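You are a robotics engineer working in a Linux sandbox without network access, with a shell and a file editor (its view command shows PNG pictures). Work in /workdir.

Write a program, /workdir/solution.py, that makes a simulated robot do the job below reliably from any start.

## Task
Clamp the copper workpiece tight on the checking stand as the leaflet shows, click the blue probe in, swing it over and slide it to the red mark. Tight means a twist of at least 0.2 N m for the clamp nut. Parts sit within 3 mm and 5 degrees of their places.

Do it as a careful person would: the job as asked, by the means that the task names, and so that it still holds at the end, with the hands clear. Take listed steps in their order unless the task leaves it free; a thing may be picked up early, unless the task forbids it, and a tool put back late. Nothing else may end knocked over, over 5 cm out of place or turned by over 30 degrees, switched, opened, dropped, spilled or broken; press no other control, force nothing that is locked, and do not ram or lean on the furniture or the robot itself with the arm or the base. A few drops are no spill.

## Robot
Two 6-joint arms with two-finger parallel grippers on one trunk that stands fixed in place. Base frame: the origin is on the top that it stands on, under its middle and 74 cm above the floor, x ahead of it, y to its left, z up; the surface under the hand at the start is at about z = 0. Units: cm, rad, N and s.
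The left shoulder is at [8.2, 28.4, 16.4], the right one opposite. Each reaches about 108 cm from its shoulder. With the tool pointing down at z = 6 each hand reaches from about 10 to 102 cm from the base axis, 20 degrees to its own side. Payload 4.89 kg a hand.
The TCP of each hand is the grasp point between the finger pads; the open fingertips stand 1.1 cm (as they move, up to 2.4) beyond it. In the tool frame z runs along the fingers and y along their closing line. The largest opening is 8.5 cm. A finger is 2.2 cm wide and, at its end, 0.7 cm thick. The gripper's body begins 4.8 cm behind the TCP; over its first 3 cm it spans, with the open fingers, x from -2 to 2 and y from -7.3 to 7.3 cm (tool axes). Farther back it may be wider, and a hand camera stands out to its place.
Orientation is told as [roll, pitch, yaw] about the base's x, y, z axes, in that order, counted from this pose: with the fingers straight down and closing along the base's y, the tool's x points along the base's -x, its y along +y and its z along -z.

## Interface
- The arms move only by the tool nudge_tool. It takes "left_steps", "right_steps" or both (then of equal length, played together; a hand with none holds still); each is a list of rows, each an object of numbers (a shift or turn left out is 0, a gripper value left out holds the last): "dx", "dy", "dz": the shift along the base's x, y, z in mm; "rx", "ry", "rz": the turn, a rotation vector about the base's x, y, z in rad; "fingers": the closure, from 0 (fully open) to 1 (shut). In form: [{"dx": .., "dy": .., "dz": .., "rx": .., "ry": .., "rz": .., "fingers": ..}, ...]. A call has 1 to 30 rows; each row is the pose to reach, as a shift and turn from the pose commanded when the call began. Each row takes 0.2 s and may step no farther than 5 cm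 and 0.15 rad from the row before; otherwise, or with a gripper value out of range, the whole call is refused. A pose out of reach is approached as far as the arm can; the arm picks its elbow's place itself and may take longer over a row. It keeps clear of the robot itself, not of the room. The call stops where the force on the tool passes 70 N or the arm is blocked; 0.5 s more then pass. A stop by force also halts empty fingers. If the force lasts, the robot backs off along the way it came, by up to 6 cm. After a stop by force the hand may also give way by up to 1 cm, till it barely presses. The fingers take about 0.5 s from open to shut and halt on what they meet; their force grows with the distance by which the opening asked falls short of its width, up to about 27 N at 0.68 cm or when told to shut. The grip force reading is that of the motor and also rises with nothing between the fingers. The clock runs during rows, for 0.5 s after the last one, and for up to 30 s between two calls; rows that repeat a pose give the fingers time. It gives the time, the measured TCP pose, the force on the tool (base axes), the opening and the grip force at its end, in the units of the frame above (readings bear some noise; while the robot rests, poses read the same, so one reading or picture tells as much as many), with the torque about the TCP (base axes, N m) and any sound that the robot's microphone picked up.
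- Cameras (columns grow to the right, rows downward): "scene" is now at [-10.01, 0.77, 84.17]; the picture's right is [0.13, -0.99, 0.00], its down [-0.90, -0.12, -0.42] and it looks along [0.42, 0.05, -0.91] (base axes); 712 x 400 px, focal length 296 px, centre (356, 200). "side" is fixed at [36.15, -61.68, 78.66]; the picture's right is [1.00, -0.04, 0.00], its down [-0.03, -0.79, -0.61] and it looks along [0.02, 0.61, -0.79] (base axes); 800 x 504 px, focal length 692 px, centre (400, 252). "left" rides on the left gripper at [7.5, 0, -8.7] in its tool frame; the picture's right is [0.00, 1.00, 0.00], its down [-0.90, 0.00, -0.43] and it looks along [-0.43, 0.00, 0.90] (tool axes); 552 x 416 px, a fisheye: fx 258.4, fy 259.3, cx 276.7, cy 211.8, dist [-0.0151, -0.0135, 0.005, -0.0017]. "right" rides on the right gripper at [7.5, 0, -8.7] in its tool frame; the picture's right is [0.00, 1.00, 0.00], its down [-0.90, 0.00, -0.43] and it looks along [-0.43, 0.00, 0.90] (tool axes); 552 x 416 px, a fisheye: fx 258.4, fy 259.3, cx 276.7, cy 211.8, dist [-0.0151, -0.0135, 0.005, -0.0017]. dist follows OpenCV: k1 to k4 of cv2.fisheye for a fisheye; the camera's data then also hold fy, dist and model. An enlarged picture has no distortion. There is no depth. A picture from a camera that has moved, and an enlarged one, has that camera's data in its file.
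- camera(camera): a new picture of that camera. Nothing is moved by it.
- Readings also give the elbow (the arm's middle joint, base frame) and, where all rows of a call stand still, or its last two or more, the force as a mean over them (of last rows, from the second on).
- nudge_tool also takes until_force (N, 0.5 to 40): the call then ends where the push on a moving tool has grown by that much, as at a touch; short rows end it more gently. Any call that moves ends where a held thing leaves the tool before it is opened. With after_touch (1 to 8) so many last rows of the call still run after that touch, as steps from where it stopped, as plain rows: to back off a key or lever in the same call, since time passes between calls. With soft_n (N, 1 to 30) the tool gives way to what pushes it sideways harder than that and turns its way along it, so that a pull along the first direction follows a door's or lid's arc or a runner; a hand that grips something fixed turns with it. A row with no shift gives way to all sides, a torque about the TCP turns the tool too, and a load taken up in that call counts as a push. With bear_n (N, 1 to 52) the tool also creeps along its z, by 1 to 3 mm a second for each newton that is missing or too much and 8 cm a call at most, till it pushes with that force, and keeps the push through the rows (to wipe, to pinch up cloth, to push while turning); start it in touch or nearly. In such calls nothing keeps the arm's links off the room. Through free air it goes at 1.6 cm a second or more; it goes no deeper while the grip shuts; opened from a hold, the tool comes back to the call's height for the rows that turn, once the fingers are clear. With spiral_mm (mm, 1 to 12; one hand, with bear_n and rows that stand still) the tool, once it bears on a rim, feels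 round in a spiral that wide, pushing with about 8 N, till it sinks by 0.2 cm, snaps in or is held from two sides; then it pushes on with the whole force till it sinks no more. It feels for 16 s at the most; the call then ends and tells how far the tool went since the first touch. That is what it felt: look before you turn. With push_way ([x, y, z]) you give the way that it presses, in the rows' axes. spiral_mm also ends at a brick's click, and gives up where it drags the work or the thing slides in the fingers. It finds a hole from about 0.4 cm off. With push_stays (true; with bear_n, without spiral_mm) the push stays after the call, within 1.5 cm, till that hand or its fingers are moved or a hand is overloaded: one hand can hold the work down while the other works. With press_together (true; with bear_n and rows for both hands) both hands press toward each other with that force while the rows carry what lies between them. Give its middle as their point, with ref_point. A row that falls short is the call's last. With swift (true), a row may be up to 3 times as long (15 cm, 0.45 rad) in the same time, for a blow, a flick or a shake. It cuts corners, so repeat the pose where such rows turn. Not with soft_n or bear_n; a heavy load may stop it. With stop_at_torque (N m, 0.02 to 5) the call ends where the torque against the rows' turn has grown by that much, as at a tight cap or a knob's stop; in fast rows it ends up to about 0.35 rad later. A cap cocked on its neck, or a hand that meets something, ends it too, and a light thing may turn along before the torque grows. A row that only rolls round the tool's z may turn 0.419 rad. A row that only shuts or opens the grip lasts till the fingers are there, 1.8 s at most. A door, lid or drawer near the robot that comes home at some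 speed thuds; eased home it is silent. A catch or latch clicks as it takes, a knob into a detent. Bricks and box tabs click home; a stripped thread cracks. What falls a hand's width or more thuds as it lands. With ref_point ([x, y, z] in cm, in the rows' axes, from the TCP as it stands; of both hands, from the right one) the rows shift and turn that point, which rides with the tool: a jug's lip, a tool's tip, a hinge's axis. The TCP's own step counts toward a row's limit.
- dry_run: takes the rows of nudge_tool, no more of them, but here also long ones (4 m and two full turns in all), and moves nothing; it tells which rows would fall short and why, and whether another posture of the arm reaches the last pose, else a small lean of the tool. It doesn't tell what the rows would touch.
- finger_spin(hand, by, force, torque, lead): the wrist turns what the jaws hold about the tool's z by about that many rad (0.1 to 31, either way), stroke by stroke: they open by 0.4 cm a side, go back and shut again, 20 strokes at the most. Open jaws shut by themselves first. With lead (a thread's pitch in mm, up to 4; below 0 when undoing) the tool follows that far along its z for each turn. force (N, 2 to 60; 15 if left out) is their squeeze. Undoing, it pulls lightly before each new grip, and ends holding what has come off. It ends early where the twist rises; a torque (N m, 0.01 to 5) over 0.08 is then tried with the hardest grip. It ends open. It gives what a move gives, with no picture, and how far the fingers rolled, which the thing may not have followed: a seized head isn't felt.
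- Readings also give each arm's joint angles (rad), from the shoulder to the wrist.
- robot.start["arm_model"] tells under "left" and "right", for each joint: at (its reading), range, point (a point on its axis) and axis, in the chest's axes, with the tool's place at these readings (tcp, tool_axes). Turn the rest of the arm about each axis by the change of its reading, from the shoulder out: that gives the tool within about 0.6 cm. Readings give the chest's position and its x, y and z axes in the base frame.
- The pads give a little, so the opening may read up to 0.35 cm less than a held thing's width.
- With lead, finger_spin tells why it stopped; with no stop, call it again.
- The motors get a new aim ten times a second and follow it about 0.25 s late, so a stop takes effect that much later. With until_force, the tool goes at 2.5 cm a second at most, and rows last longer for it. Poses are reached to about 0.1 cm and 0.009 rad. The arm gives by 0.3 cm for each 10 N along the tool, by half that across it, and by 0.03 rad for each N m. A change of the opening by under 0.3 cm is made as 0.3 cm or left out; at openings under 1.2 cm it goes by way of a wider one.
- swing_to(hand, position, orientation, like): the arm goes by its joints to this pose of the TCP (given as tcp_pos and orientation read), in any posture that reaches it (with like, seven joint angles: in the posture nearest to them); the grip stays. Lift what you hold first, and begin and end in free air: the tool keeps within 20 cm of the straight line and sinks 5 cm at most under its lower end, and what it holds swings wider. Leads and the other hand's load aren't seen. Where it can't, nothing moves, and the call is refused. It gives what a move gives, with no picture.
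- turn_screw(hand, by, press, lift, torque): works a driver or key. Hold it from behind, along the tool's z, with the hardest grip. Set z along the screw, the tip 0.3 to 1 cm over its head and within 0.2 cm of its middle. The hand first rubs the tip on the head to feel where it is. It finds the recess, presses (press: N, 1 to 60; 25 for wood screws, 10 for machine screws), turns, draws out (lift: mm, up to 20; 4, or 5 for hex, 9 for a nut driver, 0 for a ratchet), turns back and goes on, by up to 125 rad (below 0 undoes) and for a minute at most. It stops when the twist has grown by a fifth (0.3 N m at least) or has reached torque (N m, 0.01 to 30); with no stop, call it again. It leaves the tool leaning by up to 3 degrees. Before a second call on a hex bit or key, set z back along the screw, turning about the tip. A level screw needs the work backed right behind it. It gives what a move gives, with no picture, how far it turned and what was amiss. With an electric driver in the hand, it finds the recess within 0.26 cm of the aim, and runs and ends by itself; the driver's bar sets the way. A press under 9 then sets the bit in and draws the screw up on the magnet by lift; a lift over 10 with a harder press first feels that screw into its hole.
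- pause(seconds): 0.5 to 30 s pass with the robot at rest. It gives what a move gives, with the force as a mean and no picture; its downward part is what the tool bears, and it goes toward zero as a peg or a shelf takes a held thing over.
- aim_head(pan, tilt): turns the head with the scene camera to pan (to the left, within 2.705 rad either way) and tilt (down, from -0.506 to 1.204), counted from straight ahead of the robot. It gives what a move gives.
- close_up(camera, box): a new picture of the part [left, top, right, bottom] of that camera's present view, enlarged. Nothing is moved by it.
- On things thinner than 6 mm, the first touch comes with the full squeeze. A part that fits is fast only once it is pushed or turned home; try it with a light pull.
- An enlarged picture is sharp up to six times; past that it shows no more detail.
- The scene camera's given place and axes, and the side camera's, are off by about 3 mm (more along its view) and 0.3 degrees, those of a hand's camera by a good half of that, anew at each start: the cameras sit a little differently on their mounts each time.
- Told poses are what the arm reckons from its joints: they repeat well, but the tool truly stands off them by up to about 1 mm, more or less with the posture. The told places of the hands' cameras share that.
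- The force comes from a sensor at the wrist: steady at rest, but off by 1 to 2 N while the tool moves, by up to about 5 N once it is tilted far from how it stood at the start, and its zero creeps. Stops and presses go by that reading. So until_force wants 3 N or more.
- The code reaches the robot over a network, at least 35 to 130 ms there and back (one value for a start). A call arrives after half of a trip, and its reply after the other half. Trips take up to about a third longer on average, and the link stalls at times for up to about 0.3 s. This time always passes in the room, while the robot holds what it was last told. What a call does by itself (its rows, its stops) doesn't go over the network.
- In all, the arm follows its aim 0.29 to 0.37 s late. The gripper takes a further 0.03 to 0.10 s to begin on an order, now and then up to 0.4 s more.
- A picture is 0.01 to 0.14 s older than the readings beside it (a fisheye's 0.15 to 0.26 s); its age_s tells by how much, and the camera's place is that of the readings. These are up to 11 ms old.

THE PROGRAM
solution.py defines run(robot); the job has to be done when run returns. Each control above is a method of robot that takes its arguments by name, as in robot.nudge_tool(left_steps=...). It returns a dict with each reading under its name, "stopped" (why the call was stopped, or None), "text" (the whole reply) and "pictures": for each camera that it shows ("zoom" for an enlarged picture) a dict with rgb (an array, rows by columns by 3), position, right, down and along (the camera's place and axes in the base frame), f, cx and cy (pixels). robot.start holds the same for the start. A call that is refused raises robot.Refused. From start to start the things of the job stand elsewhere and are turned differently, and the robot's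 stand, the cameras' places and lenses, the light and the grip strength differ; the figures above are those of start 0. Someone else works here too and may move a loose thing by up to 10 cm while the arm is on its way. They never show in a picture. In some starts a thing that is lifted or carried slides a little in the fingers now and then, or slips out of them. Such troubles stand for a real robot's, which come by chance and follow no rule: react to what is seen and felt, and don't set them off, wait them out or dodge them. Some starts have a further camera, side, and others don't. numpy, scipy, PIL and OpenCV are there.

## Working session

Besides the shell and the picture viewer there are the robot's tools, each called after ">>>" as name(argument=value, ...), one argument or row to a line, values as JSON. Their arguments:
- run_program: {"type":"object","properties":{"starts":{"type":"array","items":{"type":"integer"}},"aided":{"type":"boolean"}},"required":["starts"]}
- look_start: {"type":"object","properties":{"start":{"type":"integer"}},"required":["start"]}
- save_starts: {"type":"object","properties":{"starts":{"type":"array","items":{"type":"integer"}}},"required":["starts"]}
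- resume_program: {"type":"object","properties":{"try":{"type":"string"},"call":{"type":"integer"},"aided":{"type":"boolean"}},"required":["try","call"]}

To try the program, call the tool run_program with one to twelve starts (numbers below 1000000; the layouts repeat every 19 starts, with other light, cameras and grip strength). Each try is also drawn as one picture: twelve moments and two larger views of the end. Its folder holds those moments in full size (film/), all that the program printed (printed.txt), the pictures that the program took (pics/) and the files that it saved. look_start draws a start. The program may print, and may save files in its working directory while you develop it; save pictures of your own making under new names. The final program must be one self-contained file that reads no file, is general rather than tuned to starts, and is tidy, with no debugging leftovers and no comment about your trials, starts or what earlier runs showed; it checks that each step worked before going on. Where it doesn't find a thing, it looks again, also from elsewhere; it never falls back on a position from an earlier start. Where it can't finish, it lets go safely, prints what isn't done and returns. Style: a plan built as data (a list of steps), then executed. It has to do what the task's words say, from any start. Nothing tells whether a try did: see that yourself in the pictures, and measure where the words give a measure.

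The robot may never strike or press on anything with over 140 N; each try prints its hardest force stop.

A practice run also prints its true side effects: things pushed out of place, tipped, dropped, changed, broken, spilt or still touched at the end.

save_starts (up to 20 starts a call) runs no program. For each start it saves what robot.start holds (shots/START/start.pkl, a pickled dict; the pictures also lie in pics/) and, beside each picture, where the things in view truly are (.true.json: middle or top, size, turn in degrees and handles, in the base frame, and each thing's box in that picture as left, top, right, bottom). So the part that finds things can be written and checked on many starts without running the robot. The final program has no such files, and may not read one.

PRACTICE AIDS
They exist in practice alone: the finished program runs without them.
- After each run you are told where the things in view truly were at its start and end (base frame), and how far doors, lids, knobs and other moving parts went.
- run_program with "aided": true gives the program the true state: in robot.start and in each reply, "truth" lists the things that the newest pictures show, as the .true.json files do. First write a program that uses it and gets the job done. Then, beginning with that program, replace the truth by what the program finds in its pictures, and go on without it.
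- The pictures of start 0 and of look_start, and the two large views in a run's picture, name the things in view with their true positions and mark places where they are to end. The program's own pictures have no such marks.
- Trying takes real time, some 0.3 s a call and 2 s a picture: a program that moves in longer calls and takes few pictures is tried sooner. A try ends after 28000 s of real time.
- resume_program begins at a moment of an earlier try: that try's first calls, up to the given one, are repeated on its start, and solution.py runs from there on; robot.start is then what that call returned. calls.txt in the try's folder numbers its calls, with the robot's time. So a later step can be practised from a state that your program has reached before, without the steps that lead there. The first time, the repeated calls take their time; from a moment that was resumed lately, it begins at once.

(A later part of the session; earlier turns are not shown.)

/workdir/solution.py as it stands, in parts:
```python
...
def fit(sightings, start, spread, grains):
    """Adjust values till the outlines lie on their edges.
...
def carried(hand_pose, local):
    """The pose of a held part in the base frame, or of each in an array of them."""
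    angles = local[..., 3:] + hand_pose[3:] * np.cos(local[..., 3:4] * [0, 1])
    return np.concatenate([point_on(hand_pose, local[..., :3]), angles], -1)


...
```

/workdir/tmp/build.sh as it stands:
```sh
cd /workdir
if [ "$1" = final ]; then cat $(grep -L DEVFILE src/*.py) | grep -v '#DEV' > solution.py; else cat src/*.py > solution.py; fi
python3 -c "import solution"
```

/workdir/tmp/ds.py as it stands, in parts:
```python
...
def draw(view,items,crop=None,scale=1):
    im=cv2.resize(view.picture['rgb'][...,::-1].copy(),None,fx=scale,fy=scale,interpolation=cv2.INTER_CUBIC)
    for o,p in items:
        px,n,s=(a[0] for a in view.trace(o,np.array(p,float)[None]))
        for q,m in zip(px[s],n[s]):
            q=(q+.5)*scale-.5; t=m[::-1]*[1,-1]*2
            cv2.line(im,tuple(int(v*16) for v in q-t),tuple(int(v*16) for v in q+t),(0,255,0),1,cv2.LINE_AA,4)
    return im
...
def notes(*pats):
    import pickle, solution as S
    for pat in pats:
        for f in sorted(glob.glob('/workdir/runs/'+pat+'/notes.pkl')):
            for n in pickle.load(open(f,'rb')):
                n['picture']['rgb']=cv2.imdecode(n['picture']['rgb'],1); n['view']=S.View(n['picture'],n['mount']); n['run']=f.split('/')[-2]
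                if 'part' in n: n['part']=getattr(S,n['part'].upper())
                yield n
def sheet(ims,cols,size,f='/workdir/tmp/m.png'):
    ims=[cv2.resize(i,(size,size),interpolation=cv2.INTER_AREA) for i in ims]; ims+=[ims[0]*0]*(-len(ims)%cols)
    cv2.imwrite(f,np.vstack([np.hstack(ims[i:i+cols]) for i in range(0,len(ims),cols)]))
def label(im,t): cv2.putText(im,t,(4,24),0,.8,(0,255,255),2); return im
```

```bash
cd /workdir; grep -v "survey\|approach\|gripped" runs/029_start2/printed.txt | cut -c1-200 | head -60;  grep -v "survey\|approach\|gripped" runs/029_start3/printed.txt | cut -c1-200 | head -100
```

```text
[26 37] gauge right [41.18 -4.94  0.   -0.    0.  ] [-0.01 -0.09  0.48] [-0.97  1.97  1.61] [0.93 0.84 0.88 0.9 ]
[46 67] gauge left [41.15 -4.98  0.    0.    0.  ] [ 0.2  -0.03  0.34] [0.45 3.85 2.31] [0.87 0.87 0.85 0.78]
[46 67] bearings [41.15 -4.98  0.    0.    0.  ] [ 48.44 -12.8    0.     0.03   0.  ] 79.94
Done: find the checking stand.
[70 101] examine pin 0.75 [20.12 -3.16  1.5   0.    0.  ] [-0.01  0.14  0.    0.    0.  ]
[81 118] hold pin [ 0.02  0.   -2.81  0.    0.  ] firm 0.74 [0.07 0.05 0.   0.   0.  ] slid 0.45 [ 1.22  0.    0.9   0.   -0.36] 1.0
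[86 123] hold pin [ 0.09  0.05 -2.81  0.    0.  ] firm 0.82 [-0.02  0.01 -0.    0.    0.  ] slid 0.78 [ 0.13  0.01 -0.23  0.    0.02] 1.0
[92 130] touch [0.04 0.01 1.2  0.   0.  ] [-0.6  0.3  0. ] True
[93 133] press [ 0.07 -0.01 -0.01 -0.   -0.  ] [ 0.3 -1.3 11.8] False
[99 138] seated pin 0.45 [ 0.01 -0.07 -0.02  0.    0.  ]
Done: put in the first pin.
[104 143] examine pin 0.68 [ 29.29 -16.66   1.5    0.     0.  ] [0.   0.11 0.   0.   0.  ]
[113 158] hold pin [-0.06 -0.   -2.75  0.    0.  ] firm 0.77 [ 0.05  0.08 -0.    0.    0.  ] slid 0.46 [-0.78 -0.02  1.24  0.   -0.1 ] 1.0
[118 165] hold pin [-0.    0.08 -2.75  0.    0.01] firm 0.83 [0.03 0.02 0.   0.   0.  ] slid 0.4 [ 1.28  0.06  0.61  0.   -0.42] 1.0
[124 174] touch [ 0.    0.01  0.   -0.   -0.  ] [0.2 0.2 0.9] True
[125 176] press [ 0.01  0.03 -0.01 -0.   -0.  ] [-1.8 -1.9 11.6] False
[131 182] seated pin 0.6 [0.02 0.01 0.03 0.   0.  ]
Done: put in the second pin.
[141 197] examine workpiece 0.7 [18.4  14.27  0.8  -0.42  0.  ] [0.03 0.1  0.   0.   0.  ]
[152 215] hold workpiece [-0.04  0.   -1.69  0.    0.  ] firm 0.66 [ 0.06  0.01 -0.04  0.    0.01] slid 0.68 [ 0.1   0.   -0.15  0.   -0.  ] 4.37
[157 222] hold workpiece [ 0.02  0.01 -1.73  0.    0.01] firm 0.67 [-0.04 -0.02  0.01  0.   -0.  ] slid 0.66 [ 0.1  -0.   -0.13  0.   -0.01] 4.37
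[163 232] touch [ 0.02 -0.   -0.   -0.    0.  ] [ 0.1 -0.2 -0.2] True
[164 235] press [ 0.09 -0.04 -0.05 -0.   -0.  ] [ 0.2  2.7 11.7] False
[170 240] seated workpiece 0.82 [-0.02  0.02 -0.05 -0.    0.  ]
Done: lay the workpiece on the pins.
[176 247] examine washer 1.14 [44.47 10.52  2.1   0.    0.  ] [0.08 0.14 0.   0.   0.  ]
[187 264] hold washer [ 0.07 -0.   -2.17  0.    0.  ] firm 0.59 [ 0.1   0.03 -0.01  0.    0.  ] slid 0.58 [ 0.24  0.05 -0.2   0.   -0.02] 2.59
[192 270] hold washer [ 0.17  0.03 -2.18  0.    0.  ] firm 0.71 [-0.04 -0.03 -0.01  0.    0.  ] slid 0.76 [ 0.14 -0.05 -0.25  0.   -0.02] 2.59
[198 278] touch [ 0.06 -0.    0.44  0.01 -0.  ] [ 0.7 -0.1 -0.1] True
[199 280] press [ 0.03 -0.03  0.   -0.    0.  ] [-0.3  0.7  6.3] False
[205 286] seated washer 0.92 [-0.01  0.02  0.1   0.    0.  ]
Done: put the washer on the stud.
[210 291] examine nut 0.91 [48.09 20.52  0.75  0.    0.  ] [0.13 0.18 0.   0.   0.  ]
[221 308] hold nut [-0.    0.   -1.96  0.    0.  ] firm 0.62 [ 0.04  0.04 -0.02  0.    0.  ] slid 0.71 [ 0.07  0.04 -0.08  0.    0.04] 2.59
[226 314] hold nut [ 0.04  0.04 -1.98  0.    0.  ] firm 0.6 [-0.04  0.02 -0.03  0.    0.  ] slid 0.63 [ 0.06  0.02 -0.16  0.   -0.01] 2.59
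[232 322] touch [ 0.02  0.06 -0.07  0.01  0.01] [0.5 0.2 0.5] True
[233 324] press [ 0.02  0.05 -0.07  0.01  0.01] [-0.4  4.   3.8] False
[235 367] spin text ['fingers rolled: 12.008', 'strokes: 5']
[235 367] spin 0.0 [ 0.13  0.02  0.31 -2.57 -0.  ] [-0.6 -0.2  0.5]
[236 417] spin text ['fingers rolled: 12.008', 'strokes: 5']
[236 417] spin 0.0 [ 0.17  0.02 -0.01 -1.99  0.  ] [-0.7  0.1  0.1]
[237 465] spin text ['fingers rolled: 9.774', 'strokes: 5', 'stopped: the twist at the wrist rose to the torque asked for']
[237 465] spin 0.1 [ 0.18  0.02 -0.32 -1.45  0.01] [-1.  -0.1 -0.3]
[240 468] seated nut 0.87 [ 0.05 -0.01 -0.05  0.    0.  ]
Done: screw the nut on.
[246 505] spin text ['fingers rolled: 3.002', 'strokes: 5']
[246 505] tighten 0.0 [33.05 -3.89  5.99 -2.52 -0.01] [-0.9 -0.1 -0.4]
[247 531] spin text ['fingers rolled: 3.002', 'strokes: 3']
[247 531] tighten 0.0 [32.96 -3.96  5.95 -2.37 -0.01] [-0.6  0.4 -0.6]
[248 551] spin text ['fingers rolled: 3.002', 'strokes: 2']
[248 551] tighten 0.0 [32.91 -3.92  5.93 -3.27 -0.01] [-0.3 -0.3 -0.5]
[249 586] spin text ['fingers rolled: 3.002', 'strokes: 4']
[249 586] tighten 0.0 [33.01 -3.92  6.   -3.13 -0.  ] [-1.   0.  -0.1]
[250 612] spin text ['fingers rolled: 3.002', 'strokes: 3']
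[250 612] tighten 0.0 [33.01 -3.92  5.96 -2.98 -0.  ] [-0.5  0.2 -0.4]
[251 642] spin text ['fingers rolled: 3.002', 'strokes: 4']
[251 642] tighten 0.0 [32.97 -3.94  5.95 -2.85 -0.  ] [-0.9  0.1  0. ]
[252 666] spin text ['fingers rolled: 1.379', 'strokes: 3', 'stopped: the twist at the wrist rose to the torque asked for']
[252 666] tighten 0.3 [32.99 -3.9   5.95 -1.09 -0.  ] [-0.9  0.  -0.3]
Done: tighten the nut.
[26 36] gauge right [41.27 -5.    0.    0.    0.  ] [0.08 0.17 0.22] [2.57 1.68 1.82] [0.86 0.79 0.85 0.88]
[46 66] gauge left [41.38 -4.91  0.    0.    0.  ] [0.01 0.02 0.05] [-0.01  3.5   2.07] [0.86 0.82 0.81 0.77]
[46 66] bearings [41.38 -4.91  0.    0.    0.  ] [51.35 -6.43  0.   -0.02  0.  ] 80.15
Done: find the checking stand.
[69 98] examine pin 0.65 [35.76  9.66  1.5   0.    0.  ] [0.1 0.1 0.  0.  0. ]
[80 115] hold pin [ 0.04 -0.   -2.77  0.    0.  ] firm 0.7 [ 0.05  0.07 -0.    0.   -0.  ] slid 0.59 [0.26 0.05 0.24 0.   0.39] 0.99
[85 121] hold pin [ 0.09  0.07 -2.77  0.    0.  ] firm 0.69 [-0.01 -0.01 -0.    0.    0.  ] slid 0.59 [-0.06 -0.   -0.05  0.    0.06] 0.99
[91 130] touch [ 0.03  0.02 -0.02  0.    0.  ] [-0.3  0.3  0.6] True
[92 132] press [ 0.05  0.01 -0.03  0.    0.  ] [-1.9  0.2 11.8] False
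[99 139] seated pin 0.43 [-0.   -0.04 -0.03  0.    0.  ]
Done: put in the first pin.
[109 154] examine pin 0.84 [ 20.52 -13.57   1.5    0.     0.  ] [-0.12  0.07  0.    0.    0.  ]
[120 171] hold pin [-0.01  0.   -2.8   0.    0.01] firm 0.66 [ 0.05  0.06 -0.    0.    0.  ] slid 0.45 [ 1.19 -0.    0.88  0.   -0.3 ] 0.99
[126 179] hold pin [ 0.04  0.06 -2.8   0.    0.01] firm 0.79 [-0.05 -0.07  0.    0.   -0.  ] slid 0.4 [ 1.18 -0.02  0.55  0.   -0.39] 0.99
[132 188] touch [-0.02  0.02 -0.03 -0.    0.  ] [-0.1 -0.3  1. ] True
[133 190] press [-0.    0.05 -0.04 -0.    0.  ] [-2.  -2.5 14.1] False
[139 196] seated pin 0.56 [-0.    0.02 -0.05  0.    0.  ]
Done: put in the second pin.
[148 209] examine workpiece 0.72 [33.64 27.82  0.8  -0.11  0.  ] [0.03 0.11 0.   0.   0.  ]
[159 226] hold workpiece [ 0.05 -0.   -1.62  0.    0.  ] firm 0.68 [ 0.05  0.07 -0.02  0.    0.01] slid 0.67 [ 0.09  0.05 -0.12  0.   -0.  ] 4.35
[165 235] hold workpiece [ 0.1   0.07 -1.64  0.    0.01] firm 0.67 [-0.1   0.03 -0.01  0.    0.01] slid 0.68 [-0.01  0.01 -0.24  0.   -0.02] 4.35
[171 242] touch [ 0.06 -0.03  2.1  -0.    0.  ] [ 0.2 -1.6  0.3] True
[172 245] press [ 0.08 -0.06 -0.01 -0.    0.  ] [-0.2 -2.7 10.6] False
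[178 250] seated workpiece 0.81 [ 0.04  0.04 -0.06 -0.    0.  ]
Done: lay the workpiece on the pins.
[184 257] examine washer 1.15 [44.65 10.59  2.1   0.    0.  ] [0.08 0.07 0.   0.   0.  ]
[195 273] hold washer [ 0.03 -0.   -2.17  0.   -0.  ] firm 0.64 [ 0.1   0.08 -0.    0.    0.  ] slid 0.61 [-0.23  0.03  0.47  0.    0.07] 2.58
[200 279] hold washer [ 0.13  0.08 -2.17  0.   -0.  ] firm 0.72 [-0.07  0.06 -0.01  0.    0.  ] slid 0.7 [ 0.04  0.07 -0.18  0.   -0.01] 2.58
[206 288] touch [ 0.07 -0.07  0.01  0.   -0.  ] [ 0.  -0.1  0.6] True
[207 290] press [ 0.07 -0.06  0.01  0.   -0.01] [ 2.2 -2.4  3.9] False
[214 297] seated washer 0.94 [0.02 0.04 0.1  0.   0.  ]
Done: put the washer on the stud.
[219 301] examine nut 0.93 [23.92  3.55  0.75  0.    0.  ] [0.14 0.07 0.   0.   0.  ]
[230 318] hold nut [-0.    0.   -1.89  0.    0.01] firm 0.5 [ 0.02  0.13 -0.01  0.    0.  ] slid 0.41 [-1.04  0.04  1.15  0.   -0.13] 2.58
[235 322] hold nut [ 0.02  0.13 -1.9   0.    0.01] firm 0.64 [ 0.01  0.02 -0.02  0.    0.  ] slid 0.49 [-0.02  0.01  0.07  0.   -0.51] 2.58
[241 329] touch [ 0.09 -0.02 -0.02  0.   -0.  ] [ 0.1 -0.2  0.6] True
[242 332] press [ 0.09 -0.02 -0.02  0.   -0.  ] [ 2.2 -2.3  4.4] False
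[245 384] spin text ['fingers rolled: 12.008', 'strokes: 6']
[245 384] spin 0.0 [ 0.14 -0.09  0.34  0.56 -0.01] [-0.3  0.4  0. ]
[246 425] spin text ['fingers rolled: 12.008', 'strokes: 5']
[246 425] spin 0.0 [ 0.11 -0.04  0.06 -2.01  0.02] [0.  0.2 0.1]
[247 481] spin text ['fingers rolled: 9.46', 'strokes: 6', 'stopped: the twist at the wrist rose to the torque asked for']
[247 481] spin 0.1 [ 0.13 -0.07 -0.17  0.87  0.01] [0.  0.1 0.4]
[250 483] seated nut 0.9 [-0.    0.03  0.05  0.    0.  ]
Done: screw the nut on.
[256 502] spin text ['fingers rolled: 0.157', 'strokes: 2', 'stopped: the twist at the wrist rose to the torque asked for']
[256 502] tighten 0.3 [33.07 -3.86  6.02 -1.73 -0.  ] [-0.2  0.5  0.7]
Done: tighten the nut.
[266 516] examine probe 0.97 [ 27.11 -22.97   6.6    0.     0.  ] [-0.19  0.16  0.    0.    0.  ]
[277 534] hold probe [-0.05  0.   -5.33  0.    0.01] firm 0.57 [0.04 0.02 0.04 0.   0.01] slid 0.47 [ 1.75  0.03 -1.18  0.   -0.08] 2.28
[282 539] hold probe [-0.02  0.02 -5.29  0.    0.01] firm 0.61 [-0.05  0.02  0.02  0.   -0.  ] slid 0.51 [ 1.68  0.02 -1.28  0.   -0.08] 2.28
[284 541] swing arm 0.93 [-0.14 -0.07  0.    1.39  0.  ] 79.93 -0.01
[291 555] touch [ 0.03 -0.01  0.12  0.    0.  ] [0.5 0.7 1.5] True
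[292 557] press [0.05 0.01 0.11 0.   0.  ] [-0.7 -0.2  8.9] False
[295 561] HEARD nudge_tool ['heard: snap']
[295 561] click 23 [ 0.07  0.03 -0.02  0.    0.01] [-1.3 -1.6 20.7] turn about the tool's z of: [2.618, -3.316]
chest position: [-0.01, 0.01, 16.41]
chest axes: [[1.0, 0.0, 0.0003], [0.0, 1.0, -0.0001], [-0.0003, 0.0001, 1.0]]
head pan, tilt: [-0.002, 1.1]
heard: snap
[302 567] seated probe 0.98 [0.02 0.   0.01 0.   0.  ]
Done: click the probe in.
[307 574] swing arm 0.89 [-0.17 -0.06  0.    1.39  0.  ] 79.36 4.29
[316 594] swung [ 0.05  0.45 -0.03 -0.05  0.  ] [-0.3 -3.1  1. ] True
[321 599] swing arm 0.88 [-0.11 -0.04  0.   -0.    0.  ] -0.08 0.25
Done: swing the probe over.
[326 605] swing arm 0.77 [-0.13 -0.06  0.   -0.    0.  ] -0.06 0.01
[326 605] mark (130, np.float64(-9.967906843195449)) (331, np.float64(-7.207281561520267))
[339 623] HEARD nudge_tool ['heard: pop']
[339 623] slid [0.03 0.03 0.21 0.01 0.  ] [-0.5 -4.9 -1.4]
[343 627] swing arm 0.82 [-0.13 -0.07  0.   -0.    0.  ] -0.01 2.59
[343 627] mark (81, np.float64(-10.036199090247004)) (322, np.float64(-9.82213534269449))
[356 643] slid [-0.06 -0.03  0.01  0.   -0.  ] [ 1.2 -3.2  0.3]
[360 646] swing arm 0.78 [-0.13 -0.08  0.   -0.    0.  ] -0.04 2.67
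[360 646] mark (64, np.float64(-10.052491970166741)) (322, np.float64(-9.872708770604788))
[373 662] slid [ 0.  0.  0.  0. -0.] [ 3.3 -0.4  2.2]
[377 665] swing arm 0.78 [-0.11 -0.06  0.   -0.    0.  ] -0.02 2.65
[377 665] mark (70, np.float64(-10.032399772025487)) (322, np.float64(-9.8537689144921))
[390 681] slid [-0.04  0.02  0.04  0.    0.  ] [ 2.9 -3.4  7.3]
Setback while trying to slide the probe to the red mark: the pointer does not stay at the red mark.
[400 691] swing arm 0.78 [-0.15 -0.06  0.   -0.    0.  ] -0.0 2.67
[400 691] mark (59, np.float64(-10.040225711132253)) (332, np.float64(-9.862662708752442))
[413 707] slid [-0.01 -0.01  0.05 -0.    0.  ] [ 2.5 -3.5  7.7]
[417 711] swing arm 0.78 [-0.14 -0.05  0.   -0.    0.  ] -0.02 2.68
[417 711] mark (72, np.float64(-10.031122095334212)) (321, np.float64(-9.864229789502954))
[430 726] slid [-0.07 -0.01  0.    0.   -0.  ] [ 0.3 -0.6  2.9]
[434 730] swing arm 0.79 [-0.17 -0.07  0.   -0.    0.  ] -0.01 2.7
[434 730] mark (59, np.float64(-10.03665489693594)) (319, np.float64(-9.893262912693206))
[447 745] slid [ 0.01 -0.01  0.07 -0.   -0.  ] [ 2.9 -0.8  7.4]
[451 749] swing arm 0.79 [-0.17 -0.08  0.   -0.    0.  ] -0.03 2.63
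[451 749] mark (68, np.float64(-10.024746043796013)) (324, np.float64(-9.839874610594304))
[464 765] slid [-0.03 -0.01 -0.01  0.    0.  ] [ 1.2 -0.2  0.2]
Setback while trying to slide the probe to the red mark: the pointer does not stay at the red mark.
[474 775] swing arm 0.79 [-0.13 -0.07  0.    0.01  0.  ] 0.38 2.67
[474 775] mark (65, np.float64(-10.033872062690138)) (333, np.float64(-9.851929624503844))
[484 788] slid [ 0.01  0.01 -0.02  0.    0.  ] [2.6 0.  0.6]
[488 792] swing arm 0.81 [-0.14 -0.07  0.    0.01  0.  ] 0.47 2.62
[488 792] mark (78, np.float64(-10.029790037137865)) (326, np.float64(-9.812465102507225))
[501 807] slid [-0.02 -0.01  0.01 -0.    0.01] [ 1.5 -0.2  0.5]
[505 810] swing arm 0.8 [-0.17 -0.07  0.    0.01  0.  ] 0.72 2.63
```

```bash
cd /workdir
cat > tmp/t_hold.py <<'EOF'
import sys; sys.path[:0]=['/workdir','/workdir/tmp']
from solution import *; from ds import *
ims=[]
for n in notes(*sys.argv[1:]):
    if n['kind']!='hold': continue
    v=n['view']; p=n['part']
    loc=fit(lambda u:[(v,p.outline,carried(n['hand'],u))],n['local'],[.1,.05,.02,0,.005],(.08,.05,.03))
    ims.append(label(draw(v,[(p.outline,carried(n['hand'],loc))]),'%s %d'%(n['run'][4:],n['call'])))
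sheet(ims[1::2],4,440)
EOF
python3 tmp/t_hold.py '029*'
```

```text
(no output)
```

View /workdir/tmp/m.png

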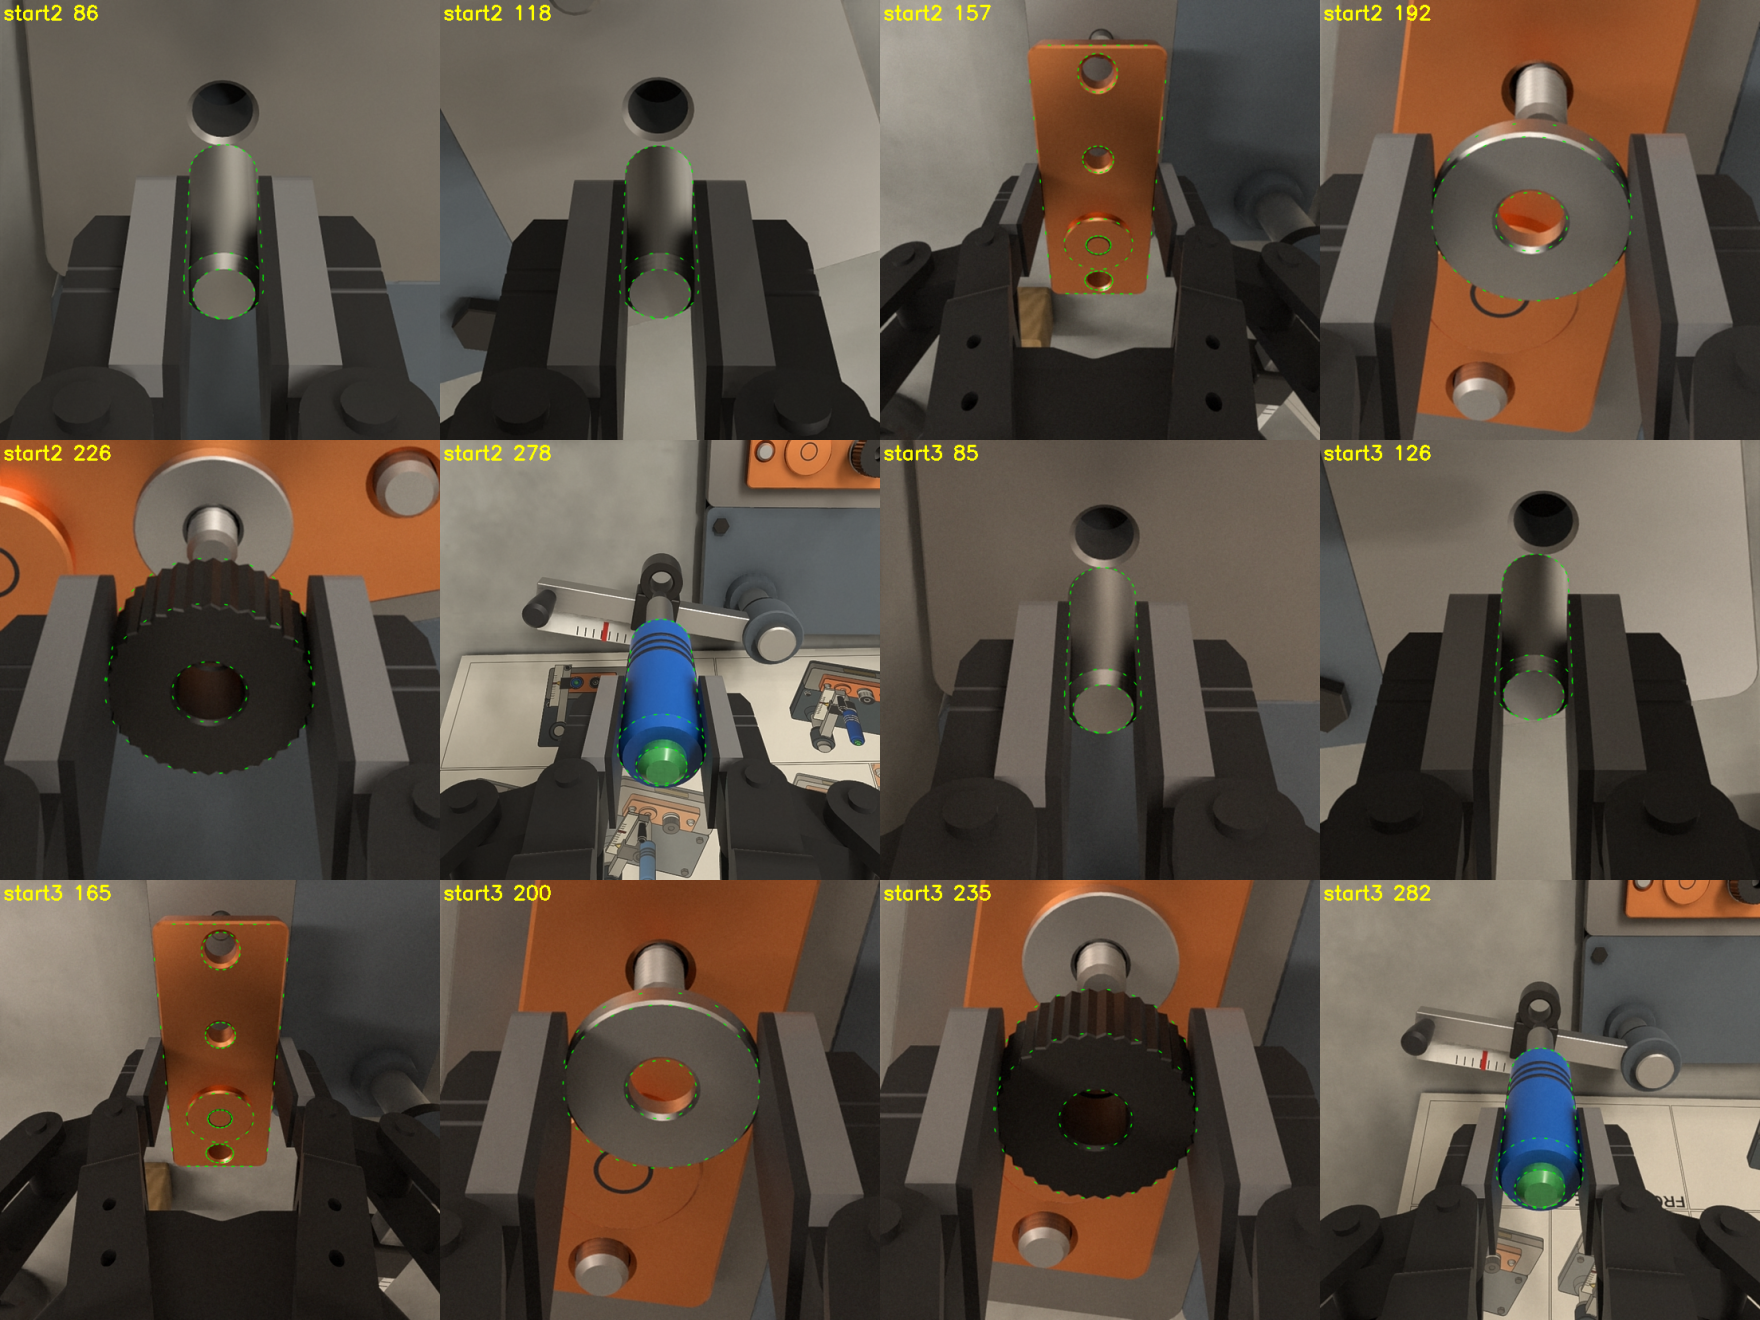

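```bash
cd /workdir; wc -l src/*.py; cat src/00* src/10_geometry.py src/20_vision.py 2>/dev/null
```

```text
   87 src/10_geometry.py
  198 src/20_vision.py
   72 src/25_room.py
  127 src/30_things.py
   98 src/40_search.py
  150 src/45_bench.py
  198 src/50_hand.py
  268 src/60_worker.py
  271 src/70_job.py
   43 src/90_plan.py
   30 src/95_dev.py
 1542 total
import re
from dataclasses import dataclass

import cv2
import numpy as np
from scipy.optimize import least_squares
from scipy.spatial.transform import Rotation

UP = np.array([0.0, 0.0, 1.0])
QUARTER = np.pi / 2


# ---------------------------------------------------------------- geometry
# A pose is [x, y, z, yaw, pitch]: cm in the base frame, a turn about the
# vertical, then a lean about the turned y axis (a hand's closing line).

def pose_of(position, yaw=0.0, pitch=0.0):
    return np.array([*position, yaw, pitch], float)


def axes_of(pose):
    """The rotation matrix of a pose, or of each in an array of poses."""
    pose = np.asarray(pose, float)
    cy, sy = np.cos(pose[..., 3]), np.sin(pose[..., 3])
    cp, sp = np.cos(pose[..., 4]), np.sin(pose[..., 4])
    cells = [cy * cp, -sy, cy * sp, sy * cp, cy, sy * sp, -sp, 0 * sp, cp]
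    return np.stack(cells, -1).reshape(pose.shape[:-1] + (3, 3))


def point_on(pose, local):
    """Points given in a pose's own axes, in the base frame."""
    return pose[:3] + np.asarray(local, float) @ axes_of(pose).T


def shifted(pose, shift):
    """The pose, or each in an array of poses, shifted along the base's axes."""
    return np.concatenate([pose[..., :3] + shift, pose[..., 3:]], -1)


def moved(pose, local):
    """The pose shifted along its own axes."""
    return shifted(pose, axes_of(pose) @ local)


def backed(pose, distance):
    return moved(pose, (0, 0, distance))


def at_height(pose, z):
    return pose_of((*pose[:2], z), *pose[3:])


def subdivided(path, step, turn):
    """Poses along a path, at most that far apart, resting once at each corner."""
    poses = []
    for start, end in zip(path, path[1:]):
        change = end - start
        count = max(np.linalg.norm(change[:3]) / step, np.hypot(*change[3:]) / turn)
        poses += list(np.linspace(start, end, int(count) + 2))
    return np.array(poses[1:])


def unit(vectors):
    return vectors / (np.linalg.norm(vectors, axis=-1, keepdims=True) + 1e-9)


def wrapped(angle, period=2 * np.pi):
    return (angle + period / 2) % period - period / 2


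def grid(pose, **offsets):
    """All poses made by adding these offsets (x, y, z, yaw, pitch) to one."""
    ranges = [offsets.get(k, [0.0]) for k in ("x", "y", "z", "yaw", "pitch")]
    return pose + np.stack(np.meshgrid(*ranges, indexing="ij"), -1).reshape(-1, 5)


def with_yaws(places, yaws, pitch=0.0):
    poses = np.zeros((len(places), len(yaws), 5))
    poses[..., :3], poses[..., 3], poses[..., 4] = places[:, None], yaws, pitch
    return poses.reshape(-1, 5)


def around(reach, step):
    count = int(round(reach / step))
    return np.arange(-count, count + 1) * step


# ------------------------------------------------------------------ vision
# A thing is found by laying its outline over the edges in a picture. An
# outline is an array of samples, each a point, the edge's direction there
# and a normal that has to face the camera for the edge to show.

def ring(radius, z, centre=(0, 0), facing=(0, 1), count=16):
    """A level circle; facing is its normal as (outward, upward)."""
    angle = (np.arange(count) + 0.5) * 2 * np.pi / count
    out = np.stack([np.cos(angle), np.sin(angle), 0 * angle], 1)
    return np.stack([radius * out + [*centre, z], np.cross(UP, out),
                     facing[0] * out + facing[1] * UP], 1)


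def line(start, end, facing=(0, 0, 1), count=8):
    start, end = np.array(start, float), np.array(end, float)
    points = start + np.outer((np.arange(count) + 0.5) / count, end - start)
    return np.stack(np.broadcast_arrays(points, unit(end - start), facing), 1)


def flanks(radius, low, high, count=8):
    """The two silhouette lines of a cylinder."""
    return np.vstack([line((0, y, low), (0, y, high), (1, 0, 0), count)
                      for y in (-radius, radius)])


def rectangle(x0, x1, y0, y1, z, corner=0.5, count=8):
    """A level rectangle without its rounded corners."""
    return np.vstack(
        [line((x, y0 + corner, z), (x, y1 - corner, z), count=count) for x in (x0, x1)]
        + [line((x0 + corner, y, z), (x1 - corner, y, z), count=count) for y in (y0, y1)])


class Outline:
    def __init__(self, *edges, turned=False):
        """A turned body looks alike from all round: its x axis faces the eye."""
        self.samples = np.vstack(edges)
        self.turned = turned

    def placed(self, poses, eye):
        """Points, directions and visibility for each of the poses."""
        axes = axes_of(poses)
        if self.turned:
            side = unit(np.cross(axes[..., 2], eye - poses[:, :3]))
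            axes = np.stack([np.cross(side, axes[..., 2]), side, axes[..., 2]], -1)
        moved = self.samples.reshape(-1, 3) @ axes.transpose(0, 2, 1)
        points = moved[:, 0::3] + poses[:, None, :3]
        shown = np.einsum("nmk,nmk->nm", moved[:, 2::3], eye - points) > 0
        return points, moved[:, 1::3], shown


class View:
    """An undistorted picture with its camera and its edges."""

    def __init__(self, picture, mount=np.zeros(6)):
        self.picture = picture
        self.rgb = np.asarray(picture["rgb"], np.float32)
        self.focal = picture["f"]
        self.centre = np.array([picture["cx"], picture["cy"]])
        self.fields = {}
        self.correct(mount)

    def correct(self, mount):
        """Allow for the shift and turn of the camera on its mount."""
        self.mount = mount  #DEV
        told = np.array([self.picture[k] for k in ("right", "down", "along")])
        self.eye = self.picture["position"] + mount[:3] @ told
        self.axes = Rotation.from_rotvec(mount[3:]).as_matrix() @ told

    def project(self, points):
        local = (points - self.eye) @ self.axes.T
        return self.centre + self.focal * local[..., :2] / np.maximum(local[..., 2:], 0.1)

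    def on_level(self, pixels, z):
        """Where the rays through these pixels meet the level z."""
        rays = self.axes[2] + (pixels - self.centre) / self.focal @ self.axes[:2]
        return self.eye + rays * (z - self.eye[2]) / rays[..., 2:]

    def pixels_per_cm(self, point):
        return self.focal / ((point - self.eye) @ self.axes[2])

    def sample(self, image, pixels):
        """The image's values at these pixels, zero outside it."""
        flat = pixels.reshape(-1, 2).astype(np.float32)
        maps = np.pad(flat, ((0, 256 - len(flat) % 256), (0, 0))).reshape(-1, 256, 2)
        values = cv2.remap(image, maps, None, cv2.INTER_LINEAR).reshape((-1,) + image.shape[2:])
        return values[:len(flat)].reshape(pixels.shape[:-1] + image.shape[2:])

    def colour(self, name):
        """A mask of one kind of colour, judged against the grey of the table."""
        rgb = cv2.blur(self.rgb, (3, 3)) + 1
        light = rgb.mean(2)
        tint = rgb / light[..., None]
        tint /= np.median(tint[np.ptp(tint, axis=2) < 0.3], axis=0)
        warm = tint[..., 0] - tint[..., 2]
        green = tint[..., 1] - (tint[..., 0] + tint[..., 2]) / 2
        light = light / np.median(light)
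        lit = light > 0.25
        masks = {
            "copper": lambda: lit & (warm > 0.65) & (green < -0.03) & (green > -0.35),
            "wood": lambda: lit & (warm > 0.3) & (warm < 0.85) & (green > -0.02),
            "red": lambda: (warm > 0.6) & (green < -0.45),
            "yellow": lambda: lit & (warm > 0.7) & (green > 0.1),
            "blue": lambda: warm < -0.85,
            "slate": lambda: lit & (warm < -0.1) & (warm > -0.42),
            "black": lambda: light < 0.52,
            "steel": lambda: (light > 0.35) & (abs(warm) < 0.25),
        }
        return masks[name]().astype(np.float32)

    def uncovered(self, solids):
        """A mask of the picture without the silhouettes of these solids."""
        mask = np.ones(self.rgb.shape[:2], np.float32)
        for solid in solids:
            corners = solid.corners()
            if ((corners - self.eye) @ self.axes[2]).max() > 3:
                pixels = np.clip(self.project(corners), -20000, 20000).astype(np.int32)
                cv2.fillConvexPoly(mask, cv2.convexHull(pixels), 0)
        return mask

    def edges(self, blur):
        """Per pixel, the edge's doubled direction; weak edges count fully."""
        blur = round(max(blur, 0.8), 1)
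        if blur not in self.fields:
            mix = np.array([[1, 1, 1], [0.7, 0, -0.7], [-0.4, 0.8, -0.4]], np.float32)
            smooth = cv2.GaussianBlur(self.rgb @ mix.T / 3, (0, 0), blur)
            gy, gx = np.gradient(smooth, axis=(0, 1))
            energy = (gx * gx + gy * gy).sum(2)
            noise = 3 * np.median(energy) + (0.3 / blur) ** 2
            level = cv2.GaussianBlur(energy, (0, 0), 1.5 * blur) + 0.25 * energy + noise
            field = np.dstack([(gx * gx - gy * gy).sum(2), 2 * (gx * gy).sum(2)])
            self.fields[blur] = (field / level[..., None]).astype(np.float32)
        return self.fields[blur]

    def trace(self, outline, poses):
        """Pixels, normals in the picture and visibility of an outline."""
        points, directions, shown = outline.placed(poses, self.eye)
        pixels = self.project(points)
        along = unit(self.project(points + 0.01 * directions) - pixels)
        return pixels, along[..., ::-1] * [1, -1], shown

    def agreement(self, pixels, normals, blur):
        field = self.sample(self.edges(blur), pixels)
        nx, ny = normals[..., 0], normals[..., 1]
        return field[..., 0] * (nx * nx - ny * ny) + field[..., 1] * 2 * nx * ny

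    def score(self, outline, poses, grain, trust=None):
        """How well each pose fits, about 0 to 1, for edges blurred by grain cm.

        trust is a picture of how much the edges count, if not alike everywhere.
        """
        poses = np.atleast_2d(poses)
        blur = grain * self.pixels_per_cm(poses[:, :3].mean(0))
        scores = []
        for first in range(0, len(poses), 2000):
            pixels, normals, shown = self.trace(outline, poses[first:first + 2000])
            weights = shown if trust is None else shown * self.sample(trust, pixels)
            total = (self.agreement(pixels, normals, blur) * weights).sum(1)
            scores.append(total / np.maximum(shown.sum(1), 1))
        return np.concatenate(scores)

    def snap(self, outline, pose, grain):
        """For each sample of the outline, the nearest edge across it."""
        blur = max(grain * self.pixels_per_cm(pose[:3]), 0.8)
        pixels, normals, shown = (a[0] for a in self.trace(outline, pose[None]))
        steps = np.linspace(-3, 3, 49)
        across = pixels[:, None] + normals[:, None] * steps[:, None] * blur
        profile = self.agreement(across, normals[:, None], blur)
        peak = (profile * np.exp(-steps ** 2 / 10)).argmax(1)
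        near = np.maximum(profile, 0) ** 2 * (abs(steps - steps[peak, None]) < 1.1)
        offset = near @ steps / (near.sum(1) + 1e-6) * blur
        weight = np.clip(profile[np.arange(len(peak)), peak], 0, 1) * shown / blur
        return pixels + normals * offset[:, None], normals * weight[:, None]


def fit(sightings, start, spread, grains):
    """Adjust values till the outlines lie on their edges.

    sightings(values) lists (view, outline, pose); spread is how far each
    value may plausibly be off, zero for one that is known.
    """
    start, spread = np.array(start, float), np.array(spread, float)

    def misfit(free, targets):
        rests = [free]
        for (view, outline, pose), (edge, pull) in zip(sightings(start + free * spread), targets):
            pixels = view.project(outline.placed(pose[None], view.eye)[0][0])
            gap = 2 * ((pixels - edge) * pull).sum(1)
            rests.append(np.sign(gap) * np.sqrt(np.log1p(gap ** 2)))
        return np.concatenate(rests)

    free = np.zeros(len(start))
    for grain in grains:
        targets = [view.snap(outline, pose, grain)
                   for view, outline, pose in sightings(start + free * spread)]
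        free = least_squares(misfit, free, args=(targets,), method="lm", max_nfev=200).x
    return start + free * spread
```

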